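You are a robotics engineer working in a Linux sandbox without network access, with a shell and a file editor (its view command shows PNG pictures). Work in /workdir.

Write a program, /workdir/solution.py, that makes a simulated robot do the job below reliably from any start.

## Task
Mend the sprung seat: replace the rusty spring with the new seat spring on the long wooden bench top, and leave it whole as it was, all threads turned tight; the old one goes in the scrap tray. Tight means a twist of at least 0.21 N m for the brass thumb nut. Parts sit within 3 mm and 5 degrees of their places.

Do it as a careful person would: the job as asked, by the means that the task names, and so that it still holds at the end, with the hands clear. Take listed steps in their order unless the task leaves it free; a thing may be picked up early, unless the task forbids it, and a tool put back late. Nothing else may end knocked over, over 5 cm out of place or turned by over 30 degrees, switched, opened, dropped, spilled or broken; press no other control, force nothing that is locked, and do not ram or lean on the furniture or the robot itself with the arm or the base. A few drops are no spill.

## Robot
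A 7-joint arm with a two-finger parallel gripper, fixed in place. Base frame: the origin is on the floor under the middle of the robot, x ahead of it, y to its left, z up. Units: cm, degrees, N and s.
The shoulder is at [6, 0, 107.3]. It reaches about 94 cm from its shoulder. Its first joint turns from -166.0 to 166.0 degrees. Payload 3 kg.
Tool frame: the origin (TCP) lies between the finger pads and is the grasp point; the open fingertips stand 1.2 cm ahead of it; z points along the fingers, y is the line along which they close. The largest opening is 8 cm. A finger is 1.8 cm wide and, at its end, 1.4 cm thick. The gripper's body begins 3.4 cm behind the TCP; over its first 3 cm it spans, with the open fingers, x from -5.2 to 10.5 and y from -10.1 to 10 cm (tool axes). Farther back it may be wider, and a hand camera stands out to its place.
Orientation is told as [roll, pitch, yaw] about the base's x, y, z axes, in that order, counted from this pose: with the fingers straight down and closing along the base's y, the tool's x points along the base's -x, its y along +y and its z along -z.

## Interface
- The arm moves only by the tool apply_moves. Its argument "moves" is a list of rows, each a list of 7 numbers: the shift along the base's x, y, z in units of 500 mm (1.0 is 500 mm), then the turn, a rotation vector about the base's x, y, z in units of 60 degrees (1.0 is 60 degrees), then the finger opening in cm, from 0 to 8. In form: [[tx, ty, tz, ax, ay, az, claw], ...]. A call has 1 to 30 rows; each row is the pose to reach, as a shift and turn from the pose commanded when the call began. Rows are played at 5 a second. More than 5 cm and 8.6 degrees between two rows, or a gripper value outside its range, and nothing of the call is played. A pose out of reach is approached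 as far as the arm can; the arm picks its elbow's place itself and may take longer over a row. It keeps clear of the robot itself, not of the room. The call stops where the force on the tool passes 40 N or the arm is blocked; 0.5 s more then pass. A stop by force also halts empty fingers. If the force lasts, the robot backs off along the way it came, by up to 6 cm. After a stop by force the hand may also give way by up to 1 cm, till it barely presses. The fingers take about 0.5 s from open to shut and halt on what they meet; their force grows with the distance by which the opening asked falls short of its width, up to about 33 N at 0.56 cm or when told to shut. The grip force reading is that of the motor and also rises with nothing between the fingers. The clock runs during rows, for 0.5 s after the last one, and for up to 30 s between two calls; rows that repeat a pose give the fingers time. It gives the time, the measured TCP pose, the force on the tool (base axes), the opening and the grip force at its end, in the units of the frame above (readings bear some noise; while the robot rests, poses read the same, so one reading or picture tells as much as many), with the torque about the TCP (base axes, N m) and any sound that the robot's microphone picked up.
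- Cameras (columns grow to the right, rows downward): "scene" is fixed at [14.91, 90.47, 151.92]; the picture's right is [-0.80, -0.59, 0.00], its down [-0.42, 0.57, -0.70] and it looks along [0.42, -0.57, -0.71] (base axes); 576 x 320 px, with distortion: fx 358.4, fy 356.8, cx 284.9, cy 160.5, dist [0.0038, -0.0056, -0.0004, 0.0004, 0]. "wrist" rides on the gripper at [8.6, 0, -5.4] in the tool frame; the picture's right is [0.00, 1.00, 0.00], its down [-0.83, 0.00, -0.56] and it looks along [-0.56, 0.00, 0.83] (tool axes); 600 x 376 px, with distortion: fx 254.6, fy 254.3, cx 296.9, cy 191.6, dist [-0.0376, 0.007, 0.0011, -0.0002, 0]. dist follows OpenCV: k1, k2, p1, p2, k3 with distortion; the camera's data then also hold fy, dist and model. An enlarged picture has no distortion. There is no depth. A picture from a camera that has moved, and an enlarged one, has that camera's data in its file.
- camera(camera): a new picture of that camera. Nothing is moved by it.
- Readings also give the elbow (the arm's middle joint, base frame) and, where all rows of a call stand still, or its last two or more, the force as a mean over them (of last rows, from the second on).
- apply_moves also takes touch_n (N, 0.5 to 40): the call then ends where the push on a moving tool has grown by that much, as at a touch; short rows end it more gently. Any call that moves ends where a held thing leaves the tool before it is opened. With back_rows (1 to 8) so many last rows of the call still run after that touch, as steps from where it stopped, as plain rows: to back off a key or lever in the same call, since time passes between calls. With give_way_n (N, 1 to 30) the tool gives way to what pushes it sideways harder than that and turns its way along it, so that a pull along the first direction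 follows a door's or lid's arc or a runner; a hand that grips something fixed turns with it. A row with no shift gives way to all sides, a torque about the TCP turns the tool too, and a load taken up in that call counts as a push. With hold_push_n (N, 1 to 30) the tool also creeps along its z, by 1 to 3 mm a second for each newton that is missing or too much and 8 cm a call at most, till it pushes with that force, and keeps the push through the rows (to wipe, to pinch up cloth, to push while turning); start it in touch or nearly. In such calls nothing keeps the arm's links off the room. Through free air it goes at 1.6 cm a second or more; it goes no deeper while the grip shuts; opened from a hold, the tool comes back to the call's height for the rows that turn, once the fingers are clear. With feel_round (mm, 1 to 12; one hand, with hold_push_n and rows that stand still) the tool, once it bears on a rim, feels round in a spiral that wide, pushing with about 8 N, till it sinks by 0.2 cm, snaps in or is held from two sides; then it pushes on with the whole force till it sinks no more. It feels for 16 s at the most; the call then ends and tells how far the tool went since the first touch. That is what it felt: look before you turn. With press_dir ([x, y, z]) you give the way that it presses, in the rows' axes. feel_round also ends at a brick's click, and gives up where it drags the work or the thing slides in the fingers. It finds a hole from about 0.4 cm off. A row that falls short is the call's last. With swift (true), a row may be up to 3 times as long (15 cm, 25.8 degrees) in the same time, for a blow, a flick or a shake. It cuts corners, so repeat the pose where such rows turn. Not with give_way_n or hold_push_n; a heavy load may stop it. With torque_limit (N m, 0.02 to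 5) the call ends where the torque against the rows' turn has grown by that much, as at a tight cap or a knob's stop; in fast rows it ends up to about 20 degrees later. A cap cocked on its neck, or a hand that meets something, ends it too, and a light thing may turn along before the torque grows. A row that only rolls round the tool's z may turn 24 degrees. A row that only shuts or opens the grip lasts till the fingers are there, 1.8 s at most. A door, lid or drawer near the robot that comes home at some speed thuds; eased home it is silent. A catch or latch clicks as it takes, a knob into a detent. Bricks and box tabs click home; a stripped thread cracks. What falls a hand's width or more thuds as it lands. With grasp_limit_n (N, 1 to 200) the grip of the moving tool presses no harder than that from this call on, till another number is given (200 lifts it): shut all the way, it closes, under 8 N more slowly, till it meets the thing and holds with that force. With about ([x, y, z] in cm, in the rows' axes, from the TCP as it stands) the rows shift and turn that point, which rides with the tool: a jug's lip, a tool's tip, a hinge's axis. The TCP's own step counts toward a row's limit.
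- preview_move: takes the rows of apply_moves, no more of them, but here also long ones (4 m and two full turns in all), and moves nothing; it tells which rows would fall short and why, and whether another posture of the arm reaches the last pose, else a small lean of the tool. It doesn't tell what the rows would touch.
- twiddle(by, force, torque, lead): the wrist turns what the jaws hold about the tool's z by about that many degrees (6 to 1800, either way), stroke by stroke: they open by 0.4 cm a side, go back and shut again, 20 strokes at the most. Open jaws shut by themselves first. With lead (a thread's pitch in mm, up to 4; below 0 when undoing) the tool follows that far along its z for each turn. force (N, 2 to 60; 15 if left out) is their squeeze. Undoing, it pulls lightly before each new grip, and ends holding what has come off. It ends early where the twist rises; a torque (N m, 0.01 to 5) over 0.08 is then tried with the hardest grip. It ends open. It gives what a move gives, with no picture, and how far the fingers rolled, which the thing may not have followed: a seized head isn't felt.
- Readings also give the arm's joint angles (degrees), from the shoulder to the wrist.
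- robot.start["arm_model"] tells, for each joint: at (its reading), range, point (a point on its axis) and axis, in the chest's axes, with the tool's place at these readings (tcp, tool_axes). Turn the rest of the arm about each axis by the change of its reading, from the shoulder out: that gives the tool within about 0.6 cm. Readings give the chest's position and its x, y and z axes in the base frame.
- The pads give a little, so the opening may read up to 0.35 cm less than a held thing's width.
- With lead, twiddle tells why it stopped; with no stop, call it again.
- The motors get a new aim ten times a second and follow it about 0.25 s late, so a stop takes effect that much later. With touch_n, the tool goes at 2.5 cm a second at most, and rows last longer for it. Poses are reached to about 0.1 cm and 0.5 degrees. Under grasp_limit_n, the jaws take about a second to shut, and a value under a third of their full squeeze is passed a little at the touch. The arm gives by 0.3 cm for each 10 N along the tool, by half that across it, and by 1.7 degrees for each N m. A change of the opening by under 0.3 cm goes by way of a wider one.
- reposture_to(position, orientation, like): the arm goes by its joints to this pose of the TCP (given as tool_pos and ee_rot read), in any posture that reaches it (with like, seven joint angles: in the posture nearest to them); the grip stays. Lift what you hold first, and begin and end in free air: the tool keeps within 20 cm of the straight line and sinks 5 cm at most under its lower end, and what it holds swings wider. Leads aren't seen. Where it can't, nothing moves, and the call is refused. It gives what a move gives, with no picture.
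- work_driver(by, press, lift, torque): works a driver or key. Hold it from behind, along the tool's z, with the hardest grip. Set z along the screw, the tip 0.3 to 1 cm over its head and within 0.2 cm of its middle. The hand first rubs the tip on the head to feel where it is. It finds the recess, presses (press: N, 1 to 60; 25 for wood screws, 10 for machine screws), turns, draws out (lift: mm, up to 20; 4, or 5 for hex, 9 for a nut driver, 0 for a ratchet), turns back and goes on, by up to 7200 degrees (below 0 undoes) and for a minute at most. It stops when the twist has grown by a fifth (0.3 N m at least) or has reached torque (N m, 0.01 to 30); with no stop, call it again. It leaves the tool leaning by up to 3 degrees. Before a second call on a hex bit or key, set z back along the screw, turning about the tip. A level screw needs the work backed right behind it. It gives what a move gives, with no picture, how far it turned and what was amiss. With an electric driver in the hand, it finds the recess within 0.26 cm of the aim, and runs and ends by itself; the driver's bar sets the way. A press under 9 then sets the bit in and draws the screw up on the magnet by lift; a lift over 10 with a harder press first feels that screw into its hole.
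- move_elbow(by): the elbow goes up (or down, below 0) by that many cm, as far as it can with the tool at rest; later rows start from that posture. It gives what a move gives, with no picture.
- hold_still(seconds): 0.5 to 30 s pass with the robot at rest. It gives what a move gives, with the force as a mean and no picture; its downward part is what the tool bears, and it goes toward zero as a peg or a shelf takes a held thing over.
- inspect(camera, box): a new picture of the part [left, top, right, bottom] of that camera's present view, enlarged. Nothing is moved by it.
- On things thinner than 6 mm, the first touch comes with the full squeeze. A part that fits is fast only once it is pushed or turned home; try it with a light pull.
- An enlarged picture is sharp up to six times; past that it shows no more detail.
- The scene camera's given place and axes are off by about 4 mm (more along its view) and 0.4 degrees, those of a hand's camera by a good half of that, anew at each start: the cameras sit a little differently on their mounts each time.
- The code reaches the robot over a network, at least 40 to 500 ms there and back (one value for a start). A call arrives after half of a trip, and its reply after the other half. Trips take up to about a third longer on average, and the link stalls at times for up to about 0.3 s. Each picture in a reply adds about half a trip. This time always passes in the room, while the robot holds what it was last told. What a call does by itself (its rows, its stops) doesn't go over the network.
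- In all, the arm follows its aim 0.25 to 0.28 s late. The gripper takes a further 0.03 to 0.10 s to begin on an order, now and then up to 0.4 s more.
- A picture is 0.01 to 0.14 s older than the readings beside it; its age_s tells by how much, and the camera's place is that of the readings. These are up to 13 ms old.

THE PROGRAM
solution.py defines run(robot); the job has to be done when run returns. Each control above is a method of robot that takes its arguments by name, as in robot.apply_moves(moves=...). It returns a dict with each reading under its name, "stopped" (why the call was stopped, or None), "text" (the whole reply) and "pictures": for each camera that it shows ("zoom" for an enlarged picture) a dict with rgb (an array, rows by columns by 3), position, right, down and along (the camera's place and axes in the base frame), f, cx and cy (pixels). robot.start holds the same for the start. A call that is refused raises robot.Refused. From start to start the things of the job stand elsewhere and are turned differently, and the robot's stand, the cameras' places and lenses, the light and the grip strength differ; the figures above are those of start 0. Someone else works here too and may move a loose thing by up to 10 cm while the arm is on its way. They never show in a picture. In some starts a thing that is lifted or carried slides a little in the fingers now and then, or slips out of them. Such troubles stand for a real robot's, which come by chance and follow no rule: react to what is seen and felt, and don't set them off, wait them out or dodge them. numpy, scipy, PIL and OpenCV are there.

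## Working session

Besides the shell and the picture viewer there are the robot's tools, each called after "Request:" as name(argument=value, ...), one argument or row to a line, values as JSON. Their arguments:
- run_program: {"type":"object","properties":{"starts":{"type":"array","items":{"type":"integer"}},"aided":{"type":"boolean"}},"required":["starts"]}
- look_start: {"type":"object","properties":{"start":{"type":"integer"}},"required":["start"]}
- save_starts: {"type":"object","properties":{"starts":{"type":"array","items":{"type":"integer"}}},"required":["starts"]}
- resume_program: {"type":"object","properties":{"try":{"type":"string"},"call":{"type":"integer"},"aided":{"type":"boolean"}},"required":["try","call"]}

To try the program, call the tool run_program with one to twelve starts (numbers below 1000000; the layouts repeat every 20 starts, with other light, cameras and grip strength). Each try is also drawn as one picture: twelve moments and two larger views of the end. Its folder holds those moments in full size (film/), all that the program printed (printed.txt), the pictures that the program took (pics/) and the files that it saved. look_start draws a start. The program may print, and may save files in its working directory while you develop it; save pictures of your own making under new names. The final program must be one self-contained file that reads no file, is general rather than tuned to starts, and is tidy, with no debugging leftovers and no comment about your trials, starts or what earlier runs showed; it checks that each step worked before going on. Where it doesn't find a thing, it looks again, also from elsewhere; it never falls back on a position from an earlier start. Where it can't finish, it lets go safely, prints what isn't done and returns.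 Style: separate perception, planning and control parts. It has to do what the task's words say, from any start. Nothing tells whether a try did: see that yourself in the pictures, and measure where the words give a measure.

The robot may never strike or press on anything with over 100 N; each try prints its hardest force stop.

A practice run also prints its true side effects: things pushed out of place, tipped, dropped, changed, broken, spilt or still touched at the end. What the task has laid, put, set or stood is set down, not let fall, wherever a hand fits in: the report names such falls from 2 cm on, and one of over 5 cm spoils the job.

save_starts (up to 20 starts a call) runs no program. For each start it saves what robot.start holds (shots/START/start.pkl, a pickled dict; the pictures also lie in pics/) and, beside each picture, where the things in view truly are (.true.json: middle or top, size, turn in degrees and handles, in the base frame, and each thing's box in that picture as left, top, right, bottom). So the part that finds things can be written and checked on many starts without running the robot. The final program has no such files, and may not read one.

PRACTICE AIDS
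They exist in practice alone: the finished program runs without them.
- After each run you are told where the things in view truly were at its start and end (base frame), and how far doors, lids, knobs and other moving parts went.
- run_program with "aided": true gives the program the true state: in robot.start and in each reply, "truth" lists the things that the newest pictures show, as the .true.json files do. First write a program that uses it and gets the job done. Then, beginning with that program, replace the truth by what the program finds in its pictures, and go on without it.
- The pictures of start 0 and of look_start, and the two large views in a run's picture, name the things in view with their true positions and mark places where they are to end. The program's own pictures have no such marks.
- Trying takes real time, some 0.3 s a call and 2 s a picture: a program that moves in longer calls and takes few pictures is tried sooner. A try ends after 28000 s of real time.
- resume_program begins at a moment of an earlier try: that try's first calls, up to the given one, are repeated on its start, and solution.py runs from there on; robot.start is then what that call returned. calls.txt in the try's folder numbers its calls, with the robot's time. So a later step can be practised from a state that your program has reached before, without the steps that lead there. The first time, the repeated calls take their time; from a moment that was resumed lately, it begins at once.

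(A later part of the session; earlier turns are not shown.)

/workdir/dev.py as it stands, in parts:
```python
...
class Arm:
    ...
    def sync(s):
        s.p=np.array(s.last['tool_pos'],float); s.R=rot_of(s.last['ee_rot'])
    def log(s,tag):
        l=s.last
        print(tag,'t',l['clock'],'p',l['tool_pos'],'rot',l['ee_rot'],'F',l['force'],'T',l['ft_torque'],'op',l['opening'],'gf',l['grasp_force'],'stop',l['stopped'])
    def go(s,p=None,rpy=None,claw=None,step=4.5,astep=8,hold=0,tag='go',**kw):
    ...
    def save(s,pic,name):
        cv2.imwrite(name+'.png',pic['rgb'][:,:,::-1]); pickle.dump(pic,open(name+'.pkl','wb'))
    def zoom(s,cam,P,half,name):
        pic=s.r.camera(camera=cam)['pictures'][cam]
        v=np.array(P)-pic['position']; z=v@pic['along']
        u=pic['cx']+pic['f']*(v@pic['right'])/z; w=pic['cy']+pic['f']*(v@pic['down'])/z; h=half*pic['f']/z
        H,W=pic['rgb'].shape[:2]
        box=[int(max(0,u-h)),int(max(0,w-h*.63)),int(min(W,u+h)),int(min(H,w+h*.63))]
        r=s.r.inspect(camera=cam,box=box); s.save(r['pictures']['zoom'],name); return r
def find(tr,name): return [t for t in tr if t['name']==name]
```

```bash
cd /workdir; ls -R runs/003_start1 | head -60; cat runs/003_start1/calls.txt | cut -c1-200; cat > mont.py <<'EOF'
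import sys
from PIL import Image
out=sys.argv[1]; cols=int(sys.argv[2]); sc=float(sys.argv[3]); ims=[Image.open(f).convert('RGB') for f in sys.argv[4:]]
ims=[i.resize((int(i.size[0]*sc),int(i.size[1]*sc)),Image.LANCZOS) for i in ims]
w=max(i.size[0] for i in ims); h=max(i.size[1] for i in ims)
M=Image.new('RGB',(w*cols,h*((len(ims)+cols-1)//cols)))
for k,i in enumerate(ims): M.paste(i,((k%cols)*w,(k//cols)*h))
M.save(out)
EOF
d=runs/003_start1; python3 mont.py tmp/a.png 2 1.2 $d/z_seat.png $d/z_card.png $d/z_nut.png $d/z_mid.png $d/z_side.png
```

```text
runs/003_start1:
calls.txt
film
film.png
pics
printed.txt
solution.py
z_card.pkl
z_card.png
z_mid.pkl
z_mid.png
z_nut.pkl
z_nut.png
z_seat.pkl
z_seat.png
z_side.pkl
z_side.png

runs/003_start1/film:
00_0s.png
01_0s.png
02_0s.png
03_5s.png
04_5s.png
05_5s.png
06_5s.png
07_5s.png
08_5s.png
09_7s.png
10_7s.png
11_7s.png

runs/003_start1/pics:
000_scene.json
000_scene.png
000_wrist.json
000_wrist.png
002_wrist.json
002_wrist.png
003_zoom.json
003_zoom.png
005_wrist.json
005_wrist.png
006_zoom.json
006_zoom.png
008_wrist.json
008_wrist.png
009_zoom.json
009_zoom.png
012_wrist.json
012_wrist.png
013_zoom.json
013_zoom.png
015_wrist.json
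015_wrist.png
016_zoom.json
016_zoom.png
1 1.0 s apply_moves
2 1.0 s camera
3 1.1 s inspect
4 2.5 s apply_moves
5 2.6 s camera
6 2.7 s inspect
7 4.1 s apply_moves
8 4.2 s camera
9 4.3 s inspect
10 5.3 s apply_moves
11 5.3 s camera
12 5.4 s inspect
13 7.1 s apply_moves
14 7.2 s camera
15 7.2 s inspect
```

View /workdir/tmp/a.png

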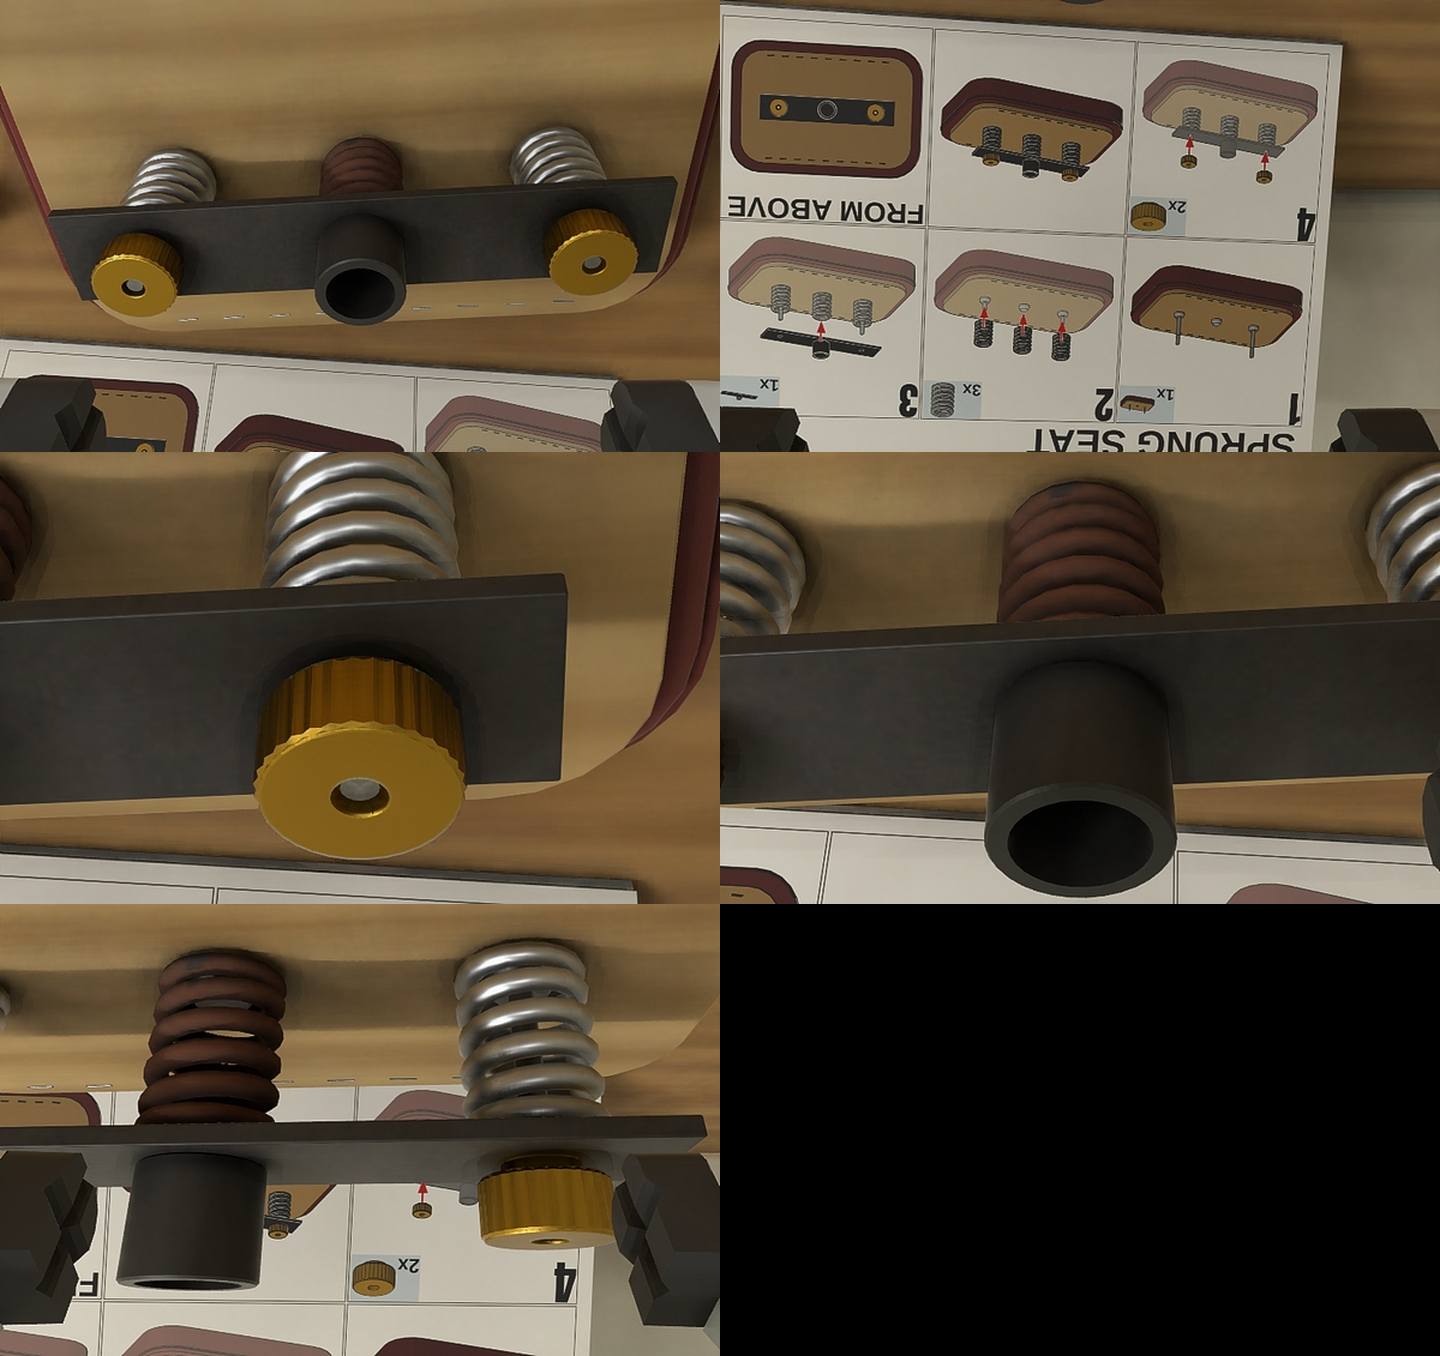

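```bash
cd /workdir; cat dev.py > solution.py; cat >> solution.py <<'EOF'
def extra(r):
    return ' | '.join(l for l in r['text'].split('\n') if not l.startswith(('chest','elbow','clock','truth')))
def run(robot):
    a=Arm(robot); tr=robot.start['truth']
    n=np.array(find(tr,'brass thumb nut')[0]['centre'])
    a.go([n[0],n[1],92],[0,0,0],5,hold=1)
    a.go([n[0],n[1],86.7],step=2,hold=2)
    a.zoom('wrist',n,6,'z0')
    for k in range(5):
        r=robot.twiddle(by=-720,force=30,torque=0.8,lead=-1.25); a.last=r; a.sync(); print(r['clock'],extra(r))
        r=a.zoom('wrist',n,6,'z%d'%(k+1)); 
        r=robot.camera(camera='wrist'); print([ (t['centre'],t['yaw'],t['tilt']) for t in find(r['truth'],'brass thumb nut')])
        if 'come off' in a.last['text'] or 'came off' in a.last['text'] or a.last['opening']<3.4: break
EOF
```

```text
(no output)
```

Request:
run_program(
  starts=[1],
  aided=true,
)

```text
start 1: the program ran to its end; ended at 316 s after 24 calls; force stops 0; side effects: none; picture: runs/004_start1/film.png
truly, at the start (base frame, cm): sprung seat middle [60.4, 9.4, 80.4], turned -86.0 degrees; seat spring middle [59.8, 17.9, 82.1], turned -86.0 degrees; seat spring middle [72.8, 35.8, 76.5], turned 115.0 degrees; seat spring middle [61.0, 1.0, 82.1], turned -86.0 degrees; mounting bar middle [60.4, 9.4, 86.2], turned -86.0 degrees; brass thumb nut middle [59.8, 17.9, 86.0], turned -86.0 degrees; brass thumb nut middle [61.0, 1.0, 86.0], turned -86.0 degrees; rusty spring middle [60.4, 9.4, 82.1], turned -86.0 degrees; scrap tray top [64.7, -19.3, 74.4], turned -58.0 degrees; tension spring middle [44.7, 16.5, 74.9], turned -103.0 degrees
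truly, at the end (base frame, cm): sprung seat middle [60.2, 9.6, 80.4], turned -85.0 degrees; seat spring middle [59.5, 18.1, 82.1], turned -85.0 degrees; seat spring middle [61.0, 1.1, 82.1], turned -85.0 degrees; mounting bar middle [60.2, 9.6, 86.2], turned -85.0 degrees; brass thumb nut middle [59.5, 18.0, 86.7], turned -122.0 degrees; brass thumb nut middle [61.0, 1.1, 86.0], turned -85.0 degrees; rusty spring middle [60.2, 9.6, 82.1], turned -85.0 degrees; scrap tray top [64.7, -19.3, 74.4], turned -58.0 degrees; tension spring middle [44.7, 16.5, 74.9], turned -103.0 degrees; leaflet middle [88.8, 5.5, 87.3], turned -95.0 degrees; scrap tray middle [64.7, -19.3, 75.2], turned -58.0 degrees
go t 1.8 p [59.82, 18.1, 92.01] rot [0.0, 0.1, 0.0] F [-0.5, 0.5, 0.6] T [0.02, 0.03, 0.01] op 5.0 gf 0.0 stop None
go t 3.4 p [59.75, 17.87, 86.59] rot [0.0, 0.0, 0.0] F [0.1, 0.0, 0.2] T [-0.02, -0.02, 0.05] op 5.0 gf 0.0 stop None
55.3 tool_pos: [59.75, 17.94, 86.86] | ee_rot: [0.5, 0.1, -179.5] | force: [0.5, 0.3, 0.9] | mean force: [-0.17, 0.11, -0.14] | ft_torque: [0.01, 0.02, -0.01] | opening: 4.85 | grasp_force: 0.0 | joint angles: [-15.7, 24.9, 34.1, 123.0, -23.3, 38.3, -146.0] | fingers rolled: -720.0 | strokes: 5
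[([59.8, 17.9, 86.2], -85.0, 0), ([61.0, 1.0, 86.0], -86.0, 0)]
116.5 tool_pos: [59.75, 17.93, 87.02] | ee_rot: [0.5, 0.1, -179.5] | force: [-1.0, 0.7, 0.1] | mean force: [0.16, 0.0, 0.06] | ft_torque: [0.03, 0.01, 0.04] | opening: 4.83 | grasp_force: 0.1 | joint angles: [-16.9, 25.1, 35.4, 123.0, -24.0, 38.7, -145.4] | fingers rolled: -720.0 | strokes: 5
[([59.8, 17.9, 86.5], -82.0, 0), ([61.0, 1.0, 86.0], -86.0, 0)]
178.7 tool_pos: [59.74, 17.94, 87.3] | ee_rot: [0.8, 0.8, -179.6] | force: [-0.5, 0.4, 0.1] | mean force: [-0.11, -0.01, -0.27] | ft_torque: [0.0, -0.01, 0.03] | opening: 4.86 | grasp_force: 0.0 | joint angles: [-16.9, 24.4, 35.4, 123.4, -24.4, 38.2, -144.9] | fingers rolled: -720.0 | strokes: 5
[([59.7, 17.9, 86.7], -76.0, 0), ([61.0, 1.0, 86.0], -86.0, 0)]
254.3 tool_pos: [59.71, 17.98, 87.61] | ee_rot: [0.9, 1.1, -179.4] | force: [1.2, 0.0, 0.0] | mean force: [-0.1, -0.11, -0.33] | ft_torque: [-0.04, 0.0, 0.0] | opening: 4.77 | grasp_force: 0.2 | joint angles: [-16.6, 23.9, 35.3, 123.6, -24.2, 38.3, -145.1] | fingers rolled: -720.0 | strokes: 7
[([59.7, 18.0, 86.7], -126.0, 0), ([61.0, 1.0, 86.0], -86.0, 0)]
315.4 tool_pos: [59.55, 18.04, 88.18] | ee_rot: [0.3, 1.1, -179.2] | force: [0.0, -0.2, 0.5] | mean force: [-0.08, -0.11, -0.11] | ft_torque: [-0.01, 0.0, 0.0] | opening: 4.86 | grasp_force: 0.1 | joint angles: [-17.0, 22.9, 35.7, 124.1, -22.6, 38.1, -146.5] | fingers rolled: -720.0 | strokes: 5
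[([59.5, 18.0, 86.7], -122.0, 0), ([61.0, 1.1, 86.0], -85.0, 0)]
```

```bash
cd /workdir; d=runs/004_start1; python3 mont.py tmp/a.png 3 0.7 $d/z[0-5].png
```

```text
(no output)
```

View /workdir/tmp/a.png

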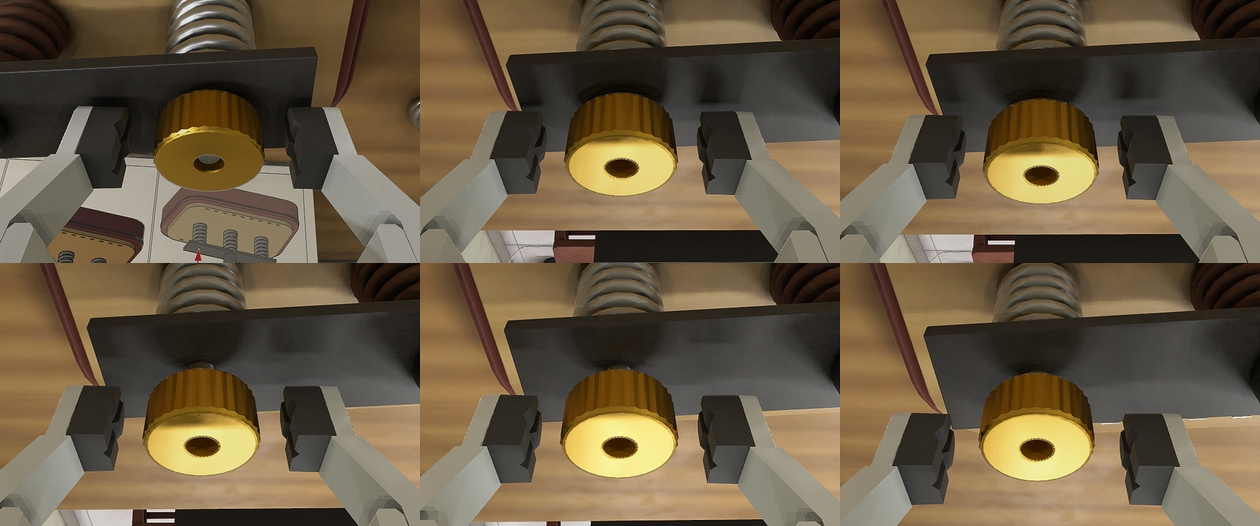

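```bash
cd /workdir; cat >> dev.py <<'EOF'
def extra(r):
    return ' | '.join(l for l in r['text'].split('\n') if not l.startswith(('chest','elbow','clock','truth')))
def roll(a,deg,dz=0,claw=None,per=22,hold=0,tag='roll',**kw):
    n=int(np.ceil(abs(deg)/per))
    if claw is not None: a.claw=claw
    rows=[[0,0,dz*k/n/50,0,0,deg*k/n/60,a.claw] for k in list(range(1,n+1))+[n]*hold]
    a.last=a.r.apply_moves(moves=[[float(v) for v in r] for r in rows],**kw)
    if a.last['stopped']: a.sync()
    else:
        a.p=a.p+[0,0,dz]; a.R=Rot.from_euler('z',deg,degrees=True).as_matrix()@a.R
    a.log(tag); return a.last
def tr_of(a,name):
    r=a.r.camera(camera='wrist'); return [(t['centre'],t['yaw'],t['tilt']) for t in find(r['truth'],name)]
EOF
cat dev.py > solution.py; cat >> solution.py <<'EOF'
def run(robot):
    a=Arm(robot); tr=robot.start['truth']
    n=np.array(find(tr,'brass thumb nut')[0]['centre'])
    a.go([n[0],n[1],92],[0,0,0],5,hold=1)
    a.go([n[0],n[1],86.7],step=2,hold=2)
    roll(a,-180)
    for k in range(10):
        a.go(claw=0,hold=2,tag='shut',grasp_limit_n=25)
        roll(a,270,dz=0.125*.75,hold=2,torque_limit=0.8)
        print(extra(a.last)) if k==0 else 0
        p=a.p.copy()
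        if k>=6:
            a.go(p+[0,0,.3],step=.1,hold=2,tag='pull',touch_n=6); print(tr_of(a,'brass thumb nut')[0])
            a.go(p,step=.1,tag='back')
        a.go(claw=4.4,tag='open')
        roll(a,-270)
        print(k,tr_of(a,'brass thumb nut')[0])
    roll(a,180)
    a.go(claw=0,hold=2,tag='shut')
    a.go(a.p+[0,0,2.5],step=.2,hold=2,tag='pull',touch_n=8); print(tr_of(a,'brass thumb nut')[0])
    a.zoom('wrist',n+[0,0,1],4,'z1')
EOF
```

```text
(no output)
```

Request:
run_program(
  starts=[1],
  aided=true,
)

```text
start 1: the program ran to its end; ended at 121 s after 71 calls; force stops 0; side effects: seat nut0 is still touched; picture: runs/005_start1/film.png
truly, at the start (base frame, cm): sprung seat middle [60.4, 9.4, 80.4], turned -86.0 degrees; seat spring middle [59.8, 17.9, 82.1], turned -86.0 degrees; seat spring middle [72.8, 35.8, 76.5], turned 115.0 degrees; seat spring middle [61.0, 1.0, 82.1], turned -86.0 degrees; mounting bar middle [60.4, 9.4, 86.2], turned -86.0 degrees; brass thumb nut middle [59.8, 17.9, 86.0], turned -86.0 degrees; brass thumb nut middle [61.0, 1.0, 86.0], turned -86.0 degrees; rusty spring middle [60.4, 9.4, 82.1], turned -86.0 degrees; scrap tray top [64.7, -19.3, 74.4], turned -58.0 degrees; tension spring middle [44.7, 16.5, 74.9], turned -103.0 degrees
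truly, at the end (base frame, cm): sprung seat middle [60.4, 9.4, 80.4], turned -86.0 degrees; seat spring middle [59.8, 17.9, 82.1], turned -86.0 degrees; seat spring middle [72.8, 35.8, 76.5], turned 115.0 degrees; seat spring middle [61.0, 1.0, 82.1], turned -86.0 degrees; mounting bar middle [60.4, 9.4, 86.2], turned -86.0 degrees; brass thumb nut middle [59.8, 17.9, 89.2], turned 94.0 degrees; brass thumb nut middle [61.0, 1.0, 86.0], turned -86.0 degrees; rusty spring middle [60.4, 9.4, 82.1], turned -86.0 degrees; scrap tray top [64.7, -19.3, 74.4], turned -58.0 degrees; tension spring middle [44.7, 16.5, 74.9], turned -103.0 degrees; leaflet middle [88.8, 5.5, 87.3], turned -95.0 degrees; scrap tray middle [64.7, -19.3, 75.2], turned -58.0 degrees
.02] op 3.18 gf 23.1 stop None
([59.8, 17.9, 87.0], -86.0, 0)
back t 84.1 p [59.8, 17.9, 87.45] rot [0.4, 0.2, 125.1] F [0.3, 0.2, -0.8] T [0.02, 0.0, -0.01] op 3.18 gf 23.9 stop None
open t 85.1 p [59.8, 17.9, 87.46] rot [0.4, 0.2, 125.1] F [0.1, -0.1, 0.1] T [0.01, -0.03, 0.0] op 4.4 gf 0.0 stop None
roll t 88.2 p [59.85, 17.86, 87.46] rot [0.4, -0.1, -145.5] F [-0.1, 0.7, 0.1] T [0.02, 0.0, 0.0] op 4.4 gf 0.1 stop None
7 ([59.8, 17.9, 86.7], -86.0, 0)
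shut t 89.9 p [59.83, 17.9, 87.45] rot [0.3, -0.1, -145.2] F [-0.2, 0.3, 0.1] T [0.02, 0.03, 0.01] op 3.18 gf 23.8 stop None
roll t 93.4 p [59.82, 17.93, 87.53] rot [0.4, -0.1, 125.0] F [0.0, 0.3, -0.1] T [0.02, 0.01, -0.01] op 3.18 gf 24.4 stop None
pull t 95.0 p [59.75, 17.85, 87.8] rot [0.4, -0.1, 125.0] F [-0.2, -0.8, -0.5] T [0.0, 0.02, 0.06] op 3.18 gf 23.5 stop None
([59.7, 17.9, 87.1], -176.0, 0)
back t 96.2 p [59.78, 17.87, 87.5] rot [0.4, 0.0, 125.0] F [-0.3, 0.2, -1.0] T [0.0, -0.01, 0.02] op 3.18 gf 23.5 stop None
open t 97.5 p [59.78, 17.87, 87.51] rot [0.4, 0.0, 125.0] F [0.2, -1.0, 0.3] T [0.03, -0.01, 0.0] op 4.35 gf 0.1 stop None
roll t 100.8 p [59.82, 17.95, 87.56] rot [0.2, 0.1, -145.1] F [-0.2, 0.5, 0.4] T [0.02, 0.01, 0.03] op 4.35 gf 0.0 stop None
8 ([59.8, 17.9, 86.7], -176.0, 0)
shut t 102.4 p [59.79, 17.92, 87.57] rot [0.2, 0.1, -145.0] F [0.5, 0.0, -1.0] T [-0.02, 0.04, -0.01] op 3.19 gf 23.0 stop None
roll t 106.0 p [59.81, 17.95, 87.65] rot [0.3, 0.0, 125.0] F [-0.2, -0.4, -0.1] T [0.02, -0.03, 0.0] op 3.19 gf 23.2 stop None
pull t 107.5 p [59.78, 17.93, 87.91] rot [0.3, -0.1, 125.0] F [0.6, -0.5, -0.8] T [-0.02, -0.01, -0.02] op 3.19 gf 23.3 stop None
([59.8, 18.0, 87.1], 94.0, 0)
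back t 108.8 p [59.78, 17.94, 87.61] rot [0.3, 0.0, 125.0] F [0.0, 0.2, -0.3] T [0.03, 0.01, 0.03] op 3.19 gf 23.8 stop None
open t 109.8 p [59.78, 17.94, 87.61] rot [0.3, 0.0, 125.0] F [-0.5, 1.8, -0.1] T [-0.01, 0.03, -0.02] op 4.36 gf 0.0 stop None
roll t 112.9 p [59.79, 17.93, 87.65] rot [0.2, 0.1, -145.4] F [-0.8, 0.1, 0.4] T [0.0, 0.0, 0.02] op 4.36 gf 0.0 stop None
9 ([59.8, 17.9, 86.7], 94.0, 0)
roll t 115.4 p [59.8, 17.98, 87.63] rot [0.0, -0.1, 35.6] F [0.3, 1.7, 0.5] T [-0.05, -0.02, 0.0] op 4.36 gf 0.1 stop None
shut t 117.0 p [59.83, 17.91, 87.64] rot [0.1, 0.0, 35.0] F [-0.2, -0.6, 0.0] T [-0.02, 0.0, 0.0] op 3.16 gf 23.6 stop None
pull t 120.5 p [59.78, 17.89, 90.15] rot [0.1, 0.0, 35.0] F [-0.4, -0.2, -0.3] T [-0.01, -0.02, 0.01] op 3.16 gf 23.6 stop None
([59.8, 17.9, 89.2], 94.0, 0)
```

```bash
cd /workdir; cut -c1-170 runs/005_start1/printed.txt | grep -v '^open' | sed 's/stop None//' | head -40
```

```text
go t 1.8 p [59.78, 18.06, 91.99] rot [0.0, 0.1, 0.0] F [-0.6, 0.5, 0.5] T [0.02, 0.02, 0.01] op 5.0 gf 0.0 
go t 3.4 p [59.76, 17.92, 86.6] rot [0.0, 0.0, 0.0] F [0.1, 0.0, 0.2] T [-0.02, -0.02, 0.05] op 5.0 gf 0.0 
roll t 6.6 p [59.7, 17.89, 86.72] rot [-0.1, 0.1, -145.1] F [-0.6, 0.7, 0.2] T [0.0, -0.01, 0.01] op 5.0 gf 0.1 
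shut t 8.4 p [59.7, 17.88, 86.71] rot [-0.1, 0.1, -145.1] F [1.0, -0.8, 0.1] T [0.05, 0.05, 0.03] op 3.17 gf 23.8 
roll t 12.0 p [59.73, 17.98, 86.79] rot [-0.1, 0.2, 125.2] F [-2.7, 2.5, 0.2] T [0.01, -0.01, 0.06] op 3.17 gf 23.8 
tool_pos: [59.73, 17.98, 86.79] | ee_rot: [-0.1, 0.2, 125.2] | force: [-2.7, 2.5, 0.2] | mean force: [-2.59, 1.9, 1.44] | ft_torque: [0.01, -0.01, 0.06] | opening: 3.17 |
roll t 16.2 p [59.78, 17.87, 86.81] rot [0.1, -0.2, -145.3] F [-0.5, -0.2, -0.2] T [0.03, -0.02, 0.02] op 4.36 gf 0.0 
0 ([59.8, 17.9, 86.1], -176.0, 0)
shut t 18.0 p [59.76, 17.92, 86.8] rot [0.0, -0.1, -144.9] F [1.6, 0.1, 1.2] T [0.13, 0.09, -0.05] op 3.17 gf 24.4 
roll t 21.6 p [59.79, 17.91, 86.9] rot [0.0, 0.2, 125.1] F [0.0, 1.2, -0.4] T [0.03, 0.03, 0.0] op 3.17 gf 24.7 
roll t 25.7 p [59.78, 17.91, 86.89] rot [0.1, 0.2, -145.6] F [-0.2, -0.7, -0.3] T [0.0, -0.03, 0.0] op 4.34 gf 0.0 
1 ([59.8, 17.9, 86.2], 94.0, 0)
shut t 27.6 p [59.7, 17.91, 86.91] rot [0.0, 0.2, -145.2] F [-1.1, -1.7, 0.2] T [0.09, 0.1, 0.0] op 3.19 gf 22.8 
roll t 31.1 p [59.74, 17.98, 87.0] rot [0.0, 0.1, 125.4] F [-2.2, 2.7, 1.2] T [-0.02, 0.0, 0.04] op 3.19 gf 23.2 
roll t 35.2 p [59.82, 17.89, 87.02] rot [0.2, -0.1, -145.3] F [-0.2, -1.1, -0.3] T [-0.02, 0.04, 0.03] op 4.37 gf 0.1 
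2 ([59.8, 17.9, 86.3], 4.0, 0)
shut t 37.2 p [59.8, 17.93, 87.02] rot [0.1, -0.1, -144.8] F [-2.5, 1.0, 0.4] T [-0.02, 0.0, -0.02] op 3.16 gf 23.4 
roll t 40.8 p [59.78, 17.91, 87.1] rot [0.0, 0.0, 125.3] F [2.6, 2.1, -0.5] T [0.02, -0.02, 0.0] op 3.16 gf 23.7 
roll t 45.0 p [59.82, 17.9, 87.07] rot [0.0, -0.2, -145.1] F [-0.2, 0.8, -0.7] T [0.02, -0.02, 0.03] op 4.36 gf 0.0 
3 ([59.8, 17.9, 86.4], -86.0, 0)
shut t 46.8 p [59.81, 17.94, 87.01] rot [0.0, -0.2, -145.1] F [0.1, 0.8, -0.1] T [-0.02, -0.03, 0.0] op 3.17 gf 24.1 
roll t 50.4 p [59.81, 17.91, 87.1] rot [0.0, 0.2, 124.9] F [0.1, -0.3, -3.4] T [0.02, -0.03, 0.01] op 3.17 gf 23.9 
roll t 54.5 p [59.87, 17.88, 87.15] rot [0.1, 0.2, -145.4] F [0.3, -0.4, 0.1] T [0.01, -0.01, 0.01] op 4.37 gf 0.0 
4 ([59.8, 17.9, 86.5], -176.0, 0)
shut t 56.2 p [59.81, 17.94, 87.15] rot [0.1, 0.3, -145.0] F [2.1, 2.3, 0.3] T [-0.05, 0.0, -0.01] op 3.17 gf 23.5 
roll t 59.8 p [59.81, 17.87, 87.27] rot [0.2, 0.2, 125.0] F [-0.5, 0.3, 0.3] T [-0.01, 0.01, -0.02] op 3.17 gf 23.7 
roll t 64.0 p [59.81, 17.9, 87.18] rot [0.1, 0.3, -145.1] F [-0.2, 0.3, -0.2] T [-0.02, -0.02, 0.03] op 4.36 gf 0.1 
5 ([59.8, 17.9, 86.6], 94.0, 0)
shut t 65.9 p [59.8, 17.92, 87.19] rot [0.1, 0.3, -144.9] F [0.6, 0.5, 0.4] T [0.04, -0.05, -0.01] op 3.16 gf 23.6 
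roll t 69.4 p [59.79, 17.89, 87.28] rot [0.2, 0.1, 125.1] F [-0.3, 0.0, -0.2] T [-0.05, -0.01, 0.03] op 3.16 gf 23.5 
pull t 70.7 p [59.79, 17.89, 87.28] rot [0.2, 0.1, 125.0] F [-1.0, 1.0, -1.1] T [0.0, 0.04, 0.01] op 3.16 gf 23.9 stop stopped in row 4: the force on the tool changed by 
([59.8, 17.9, 86.7], 4.0, 0)
back t 71.6 p [59.79, 17.89, 87.29] rot [0.2, 0.1, 125.0] F [-0.8, -0.7, -2.4] T [-0.01, 0.02, -0.01] op 3.16 gf 23.6 
roll t 75.7 p [59.8, 17.92, 87.35] rot [0.3, 0.0, -145.5] F [0.7, 0.1, 0.8] T [0.02, 0.01, 0.05] op 4.35 gf 0.1 
6 ([59.8, 17.9, 86.7], 4.0, 0)
shut t 77.5 p [59.79, 17.92, 87.33] rot [0.3, 0.0, -145.2] F [0.4, -1.0, 0.5] T [0.03, 0.02, 0.01] op 3.18 gf 23.9 
roll t 81.1 p [59.79, 17.88, 87.44] rot [0.4, 0.2, 125.2] F [-0.2, -0.5, 3.2] T [-0.02, 0.03, -0.02] op 3.18 gf 23.6 
pull t 82.7 p [59.79, 17.91, 87.73] rot [0.4, 0.1, 125.1] F [0.2, -0.4, -0.9] T [0.0, -0.01, 0.02] op 3.18 gf 23.1 
([59.8, 17.9, 87.0], -86.0, 0)
back t 84.1 p [59.8, 17.9, 87.45] rot [0.4, 0.2, 125.1] F [0.3, 0.2, -0.8] T [0.02, 0.0, -0.01] op 3.18 gf 23.9 
```

```bash
cd /workdir; cat > dev.py <<'EOF'
import numpy as np, cv2, pickle, time
from scipy.spatial.transform import Rotation as Rot
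R0=np.diag([-1.,1.,-1.])
def rot_of(rpy): return Rot.from_euler('xyz',rpy,degrees=True).as_matrix()@R0
def extra(r):
    return ' | '.join(l for l in r['text'].split('\n') if not l.startswith(('chest','elbow','clock','truth')))
class Arm:
    def __init__(s,robot):
        s.r=robot; s.last=robot.start; s.sync(); s.claw=min(8,s.last['opening']) if s.last['grasp_force']<3 else 0; s.n=0
    def sync(s):
        s.p=np.array(s.last['tool_pos'],float); s.R=rot_of(s.last['ee_rot'])
    @property
    def pos(s): return np.array(s.last['tool_pos'],float)
    def log(s,tag):
        l=s.last
        if tag: print(tag,'t',l['clock'],'p',l['tool_pos'],'r',l['ee_rot'],'F',l.get('mean force',l['force']),'T',l['ft_torque'],'op',l['opening'],'gf',l['grasp_force'],l['stopped'] or '')
    def play(s,rows,p,R,tag,**kw):
        s.last=s.r.apply_moves(moves=[[float(v) for v in r] for r in rows],**kw)
        s.p=p; s.R=R
        if s.last['stopped'] or 'hold_push_n' in kw or np.linalg.norm(s.pos-p)>.6 or Rot.from_matrix(rot_of(s.last['ee_rot'])@R.T).magnitude()>.05: s.sync()
        s.log(tag); return s.last
    def go(s,p=None,rpy=None,claw=None,step=4.5,astep=8,hold=0,tag='',R=None,**kw):
        p=s.p if p is None else np.array(p,float)
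        if R is None: R=s.R if rpy is None else rot_of(rpy)
        if claw is not None: s.claw=claw
        d=p-s.p; rv=Rot.from_matrix(R@s.R.T).as_rotvec(degrees=True)
        n=max(1,int(np.ceil(max(np.linalg.norm(d)/step,np.linalg.norm(rv)/astep))))
        if n+hold>30:
            s.go(s.p+d/2,None,None,step,astep,0,tag,R=Rot.from_rotvec(rv/2,degrees=True).as_matrix()@s.R,**kw)
            if s.last['stopped']: return s.last
            return s.go(p,None,None,step,astep,hold,tag,R=R,**kw)
        rows=[[*(d*k/n/50),*(rv*k/n/60),s.claw] for k in list(range(1,n+1))+[n]*hold]
        return s.play(rows,p,R,tag,**kw)
    def fine(s,p,rpy=None,tag='fine'):
        p=np.array(p,float); s.go(p,rpy,step=2,hold=1,tag=tag)
        for k in range(3):
            e=p-s.pos
            if np.abs(e).max()<.03: break
            s.go(s.p+e,hold=1,tag=tag+'+')
    def roll(a,deg,dz=0,claw=None,per=22,hold=0,tag='',**kw):
        n=int(np.ceil(abs(deg)/per))
        if claw is not None: a.claw=claw
        rows=[[0,0,dz*k/n/50,0,0,deg*k/n/60,a.claw] for k in list(range(1,n+1))+[n]*hold]
        return a.play(rows,a.p+[0,0,dz],Rot.from_euler('z',deg,degrees=True).as_matrix()@a.R,tag,**kw)
    def save(s,pic,name):
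        pic['reading']={k:v for k,v in s.last.items() if k not in('pictures','truth')}
        cv2.imwrite(name+'.png',pic['rgb'][:,:,::-1]); pickle.dump(pic,open(name+'.pkl','wb'))
    def snap(s,name,cam='wrist'):
        r=s.r.camera(camera=cam); s.pic=r['pictures'][cam]; s.pic['truth']=s.truth=r.get('truth'); s.save(s.pic,name); return r
    def zoom(s,P,half,name,cam='wrist',new=True):
        if new: s.snap(name+'_w',cam)
        pic=s.pic
        v=np.array(P)-pic['position']; z=v@pic['along']
        u=pic['cx']+pic['f']*(v@pic['right'])/z; w=pic['cy']+pic['f']*(v@pic['down'])/z; h=half*pic['f']/z
        H,W=pic['rgb'].shape[:2]
        box=[int(max(0,u-h)),int(max(0,w-h*.63)),int(min(W,u+h)),int(min(H,w+h*.63))]
        r=s.r.inspect(camera=cam,box=box); z=r['pictures']['zoom']; z['truth']=s.truth; s.save(z,name); return r
    def tr(s,name): return [(t['centre'],t['yaw'],t['tilt']) for t in find(s.truth,name)]
def find(tr,name): return [t for t in tr if t['name']==name]
EOF
cat dev.py > solution.py; cat >> solution.py <<'EOF'
def run(robot):
    a=Arm(robot); tr=robot.start['truth']
    c=np.array(find(tr,'rusty spring')[0]['centre']); yaw=find(tr,'rusty spring')[0]['yaw']+90
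    nuts=[np.array(t['centre']) for t in find(tr,'brass thumb nut')]
    for i,n in enumerate(nuts):
        a.go([n[0],n[1],92],[0,0,0],4.6,hold=1)
        a.fine([n[0],n[1],86.6])
        a.roll(-80)
        for k in range(8):
            a.go(claw=0,hold=1,grasp_limit_n=25)
            a.roll(270,dz=0.125*.75,hold=2,torque_limit=0.8,tag='undo' if k in(0,7) else '')
            a.go(claw=4.4); a.roll(-270 if k<7 else -190)
        a.go(claw=0,hold=2)
        a.go(a.p+[0,0,2.5],step=.3,hold=2,tag='pull',touch_n=8)
        a.zoom(n+[0,0,1.5],4,f'nutup{i}')
        park=np.array([c[0]-19,c[1]+14+6*i,0])
        a.go(park+[0,0,a.p[2]]); a.go(park+[0,0,77],hold=1)
        a.go(park+[0,0,74.5],step=.2,touch_n=3,tag='down')
        a.go(claw=4.6,hold=1); a.go(park+[0,0,84])
        a.zoom(park+[0,0,75],4,f'nutpark{i}'); print(a.tr('brass thumb nut'))
        a.go(park+[0,0,92])
    a.go(c+[0,0,12],[0,0,yaw],5,hold=1)
    a.zoom(nuts[0],4,'stud_bar')
    a.fine([c[0],c[1],86.6]); a.go(claw=0,hold=2,grasp_limit_n=200,tag='grip')
    a.go(a.p+[0,0,4],step=.3,hold=3,tag='pull',touch_n=12)
    a.zoom(nuts[0]+[0,0,1.5],4,'barup'); print(a.tr('mounting bar'))
    park=np.array([c[0]-19,c[1]-14,0])
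    a.go(park+[0,0,a.p[2]]); a.go(park+[0,0,77.5],hold=1)
    a.go(park+[0,0,74.5],step=.2,touch_n=4,tag='down')
    a.go(claw=5,hold=1); a.go(park+[0,0,86])
    a.zoom(park+[0,0,75],13,'barpark'); print(a.tr('mounting bar'))
    a.go(park+[0,0,92]); a.go(c+[0,0,11],hold=1,claw=6)
    a.zoom(c+[0,0,2],12,'nobar'); a.zoom(nuts[0],4,'stud',new=False);a.zoom(c+[0,0,2],4,'rusty',new=False)
    a.fine([c[0],c[1],83.8]); a.go(claw=0,hold=2,grasp_limit_n=20,tag='grip')
    a.go(a.p+[0,0,3],step=.3,hold=3,tag='pull',touch_n=12)
    a.zoom(c+[0,0,1],6,'rustyup'); a.go(a.p+[0,0,6])
    t=np.array(find(tr,'scrap tray')[0]['top'])
    a.go([t[0],t[1],a.p[2]]); a.go([t[0],t[1],80],hold=1);a.go([t[0],t[1],77],step=.2,touch_n=3,tag='down')
    a.go(claw=6,hold=1); a.go([t[0],t[1],92]); a.zoom(t,10,'tray'); print(a.tr('rusty spring'))
    a.go(c+[0,0,9],hold=1); a.zoom(c-[0,0,2],4,'boss')
EOF
```

```text
(no output)
```

Request:
run_program(
  starts=[1],
  aided=true,
)

```text
start 1: the program ran to its end; ended at 241 s after 143 calls; force stops 4, the hardest at 61 N; side effects: zm spring was pushed out of place; picture: runs/006_start1/film.png
truly, at the start (base frame, cm): sprung seat middle [60.4, 9.4, 80.4], turned -86.0 degrees; seat spring middle [59.8, 17.9, 82.1], turned -86.0 degrees; seat spring middle [72.8, 35.8, 76.5], turned 115.0 degrees; seat spring middle [61.0, 1.0, 82.1], turned -86.0 degrees; mounting bar middle [60.4, 9.4, 86.2], turned -86.0 degrees; brass thumb nut middle [59.8, 17.9, 86.0], turned -86.0 degrees; brass thumb nut middle [61.0, 1.0, 86.0], turned -86.0 degrees; rusty spring middle [60.4, 9.4, 82.1], turned -86.0 degrees; scrap tray top [64.7, -19.3, 74.4], turned -58.0 degrees; tension spring middle [44.7, 16.5, 74.9], turned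 -103.0 degrees
truly, at the end (base frame, cm): sprung seat middle [47.3, 14.9, 80.4], turned -54.0 degrees; seat spring middle [42.4, 21.8, 82.1], turned -54.0 degrees; seat spring middle [72.8, 35.8, 76.5], turned 115.0 degrees; seat spring middle [52.3, 7.9, 82.1], turned -55.0 degrees; mounting bar middle [47.3, 14.8, 86.2], turned -54.0 degrees; brass thumb nut middle [42.3, 21.8, 86.7], turned -106.0 degrees; brass thumb nut middle [52.2, 7.9, 86.0], turned -55.0 degrees; rusty spring middle [47.3, 14.9, 82.1], turned -55.0 degrees; scrap tray top [64.7, -19.3, 74.4], turned -58.0 degrees; leaflet middle [88.8, 5.5, 87.3], turned -95.0 degrees; tension spring middle [33.5, 13.3, 74.9], turned 4.0 degrees; scrap tray middle [64.7, -19.3, 75.2], turned -58.0 degrees
105.7 p [61.15, 1.02, 86.69] r [0.0, -0.1, -170.0] F [-0.05, -0.27, -0.08] T [0.03, -0.02, -0.01] op 0.02 gf 31.7 
undo t 176.1 p [61.04, 0.95, 87.27] r [0.1, -0.1, -169.9] F [0.05, -0.12, 0.18] T [0.01, 0.01, 0.0] op 0.0 gf 0.2 
pull t 184.6 p [61.09, 1.0, 89.85] r [0.1, -0.4, -0.2] F [-0.2, -0.11, 0.19] T [-0.02, -0.04, 0.0] op 0.0 gf 32.0 
down t 189.2 p [41.58, 29.22, 84.19] r [-0.5, -0.3, -0.6] F [0.6, 0.0, 0.2] T [-0.03, -0.03, -0.02] op 0.05 gf 0.1 stopped in row 2: the force on the tool changed by as much as was asked; the commanded pose now lies on the row's line, as far along as the tool got
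[([42.3, 21.8, 86.7], -106.0, 0), ([52.2, 7.9, 86.0], -55.0, 0)]
fine t 196.2 p [60.45, 9.5, 86.56] r [0.2, 0.2, 4.0] F [0.6, 0.1, -0.3] T [0.03, 0.01, 0.02] op 4.98 gf 0.1 
fine+ t 197.1 p [60.39, 9.41, 86.57] r [0.2, 0.2, 4.0] F [0.4, 0.0, 0.2] T [-0.01, -0.01, -0.03] op 4.98 gf 0.0 
fine+ t 198.1 p [60.38, 9.41, 86.67] r [0.2, 0.2, 4.0] F [0.1, 0.4, -0.3] T [0.01, 0.01, -0.03] op 4.98 gf 0.0 
fine+ t 199.1 p [60.46, 9.34, 86.55] r [0.2, 0.2, 4.0] F [-0.6, 0.4, 0.4] T [0.01, 0.02, -0.02] op 4.98 gf 0.0 
grip t 200.6 p [60.45, 9.35, 86.56] r [0.2, 0.2, 4.0] F [0.0, -0.14, -0.23] T [0.02, 0.03, 0.01] op 0.0 gf 31.7 
pull t 204.6 p [60.47, 9.25, 90.65] r [0.2, 0.2, 4.0] F [-0.16, 0.04, -0.23] T [0.0, -0.03, 0.03] op 0.0 gf 31.9 
[([47.3, 14.8, 86.2], -54.0, 0)]
down t 210.3 p [41.37, -4.51, 76.07] r [0.2, 0.5, 4.0] F [-0.9, 0.3, -0.2] T [-0.02, 0.0, 0.04] op 0.0 gf 0.1 stopped in row 10: the force on the tool passed its limit at 40 N (the readings are from after the stop); the commanded pose is now the measured one
[([47.3, 14.8, 86.2], -54.0, 0)]
fine t 218.1 p [60.45, 9.44, 83.79] r [0.1, 0.2, 4.0] F [-0.5, -0.7, -0.4] T [0.02, -0.02, 0.01] op 5.98 gf 0.1 
fine+ t 219.1 p [60.37, 9.36, 83.78] r [0.2, 0.2, 4.0] F [0.3, 0.2, -0.2] T [0.03, 0.01, -0.01] op 5.98 gf 0.1 
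fine+ t 220.1 p [60.44, 9.44, 83.78] r [0.1, 0.2, 4.0] F [1.0, -0.1, 0.2] T [-0.03, 0.0, 0.02] op 5.98 gf 0.0 
fine+ t 221.0 p [60.36, 9.44, 83.87] r [0.1, 0.2, 4.0] F [-0.3, -1.4, 0.1] T [-0.01, -0.01, 0.0] op 5.98 gf 0.1 
grip t 224.4 p [60.37, 9.42, 83.84] r [0.1, 0.2, 4.0] F [-0.13, 0.09, -0.19] T [0.02, 0.03, -0.02] op 0.02 gf 13.9 
pull t 227.6 p [60.26, 9.35, 86.88] r [0.1, 0.2, 4.0] F [0.28, -0.34, -0.19] T [-0.03, -0.03, 0.04] op 0.02 gf 13.8 
down t 235.6 p [64.71, -19.38, 76.95] r [0.2, 0.2, 4.0] F [0.7, 0.3, 0.6] T [0.04, -0.03, 0.03] op 0.02 gf 13.7 
[([47.3, 14.9, 82.1], -55.0, 0)]
```

```bash
cd /workdir; d=runs/006_start1; head -22 $d/printed.txt | cut -c1-200;  python3 mont.py tmp/a.png 3 0.85 $d/{nutup0,nutpark0,stud_bar,barup,barup_w,barpark,nobar,stud,rusty,rustyup,tray,boss}.png
```

```text
fine t 3.3 p [59.79, 17.92, 86.49] r [0.0, 0.0, 0.0] F [0.1, 0.0, 0.2] T [-0.03, -0.02, 0.02] op 4.6 gf 0.1 
fine+ t 4.2 p [59.79, 17.93, 86.61] r [0.0, 0.0, 0.0] F [-0.3, -0.1, 0.5] T [-0.01, 0.04, 0.02] op 4.6 gf 0.1 
fine+ t 5.2 p [59.79, 17.93, 86.6] r [0.0, 0.0, 0.0] F [-0.2, 0.2, 0.5] T [0.01, 0.03, -0.02] op 4.6 gf 0.1 
fine+ t 6.2 p [59.8, 17.78, 86.73] r [0.0, 0.0, 0.0] F [-0.2, -0.4, -0.1] T [-0.02, 0.03, 0.0] op 4.6 gf 0.0 
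undo t 12.5 p [59.63, 17.9, 86.75] r [0.0, -0.2, -169.7] F [-6.19, -0.31, 1.24] T [0.0, -0.04, 0.0] op 3.14 gf 24.7 
undo t 78.7 p [59.64, 17.88, 87.49] r [-0.1, 0.0, -169.5] F [-4.5, 0.87, 0.45] T [0.05, -0.03, 0.02] op 3.05 gf 24.0 
pull t 85.3 p [59.76, 17.92, 87.41] r [0.0, 0.2, 0.2] F [-2.6, 2.6, 0.1] T [-0.03, 0.03, 0.0] op 3.17 gf 23.5 stopped in row 3: the force on the tool changed by as much as was asked; the commanded pos
down t 89.0 p [41.73, 23.2, 87.19] r [-0.1, -0.7, -0.4] F [0.2, 0.0, 0.5] T [0.0, 0.04, 0.04] op 3.08 gf 24.6 stopped in row 2: the force on the tool changed by as much as was asked; the commanded pos
[([42.3, 23.2, 86.7], -105.0, 0), ([51.9, 9.2, 86.0], -56.0, 0)]
fine t 95.8 p [60.86, 1.03, 86.55] r [0.2, -0.2, 0.0] F [0.4, 0.3, 0.7] T [0.0, 0.0, -0.01] op 4.56 gf 0.0 
fine+ t 96.7 p [61.01, 0.96, 86.61] r [0.1, -0.2, 0.0] F [0.6, 0.2, -1.0] T [0.0, 0.03, -0.02] op 4.56 gf 0.1 
fine+ t 97.7 p [61.1, 1.05, 86.61] r [0.1, -0.2, 0.0] F [-0.4, -0.1, 0.3] T [0.0, -0.03, 0.02] op 4.56 gf 0.0 
fine+ t 98.7 p [61.02, 0.97, 86.6] r [0.1, -0.2, 0.0] F [0.6, -0.7, 0.0] T [0.0, 0.02, 0.02] op 4.56 gf 0.0 
undo t 105.7 p [61.15, 1.02, 86.69] r [0.0, -0.1, -170.0] F [-0.05, -0.27, -0.08] T [0.03, -0.02, -0.01] op 0.02 gf 31.7 
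undo t 176.1 p [61.04, 0.95, 87.27] r [0.1, -0.1, -169.9] F [0.05, -0.12, 0.18] T [0.01, 0.01, 0.0] op 0.0 gf 0.2 
pull t 184.6 p [61.09, 1.0, 89.85] r [0.1, -0.4, -0.2] F [-0.2, -0.11, 0.19] T [-0.02, -0.04, 0.0] op 0.0 gf 32.0 
down t 189.2 p [41.58, 29.22, 84.19] r [-0.5, -0.3, -0.6] F [0.6, 0.0, 0.2] T [-0.03, -0.03, -0.02] op 0.05 gf 0.1 stopped in row 2: the force on the tool changed by as much as was asked; the commande
[([42.3, 21.8, 86.7], -106.0, 0), ([52.2, 7.9, 86.0], -55.0, 0)]
fine t 196.2 p [60.45, 9.5, 86.56] r [0.2, 0.2, 4.0] F [0.6, 0.1, -0.3] T [0.03, 0.01, 0.02] op 4.98 gf 0.1 
fine+ t 197.1 p [60.39, 9.41, 86.57] r [0.2, 0.2, 4.0] F [0.4, 0.0, 0.2] T [-0.01, -0.01, -0.03] op 4.98 gf 0.0 
fine+ t 198.1 p [60.38, 9.41, 86.67] r [0.2, 0.2, 4.0] F [0.1, 0.4, -0.3] T [0.01, 0.01, -0.03] op 4.98 gf 0.0 
fine+ t 199.1 p [60.46, 9.34, 86.55] r [0.2, 0.2, 4.0] F [-0.6, 0.4, 0.4] T [0.01, 0.02, -0.02] op 4.98 gf 0.0 
```

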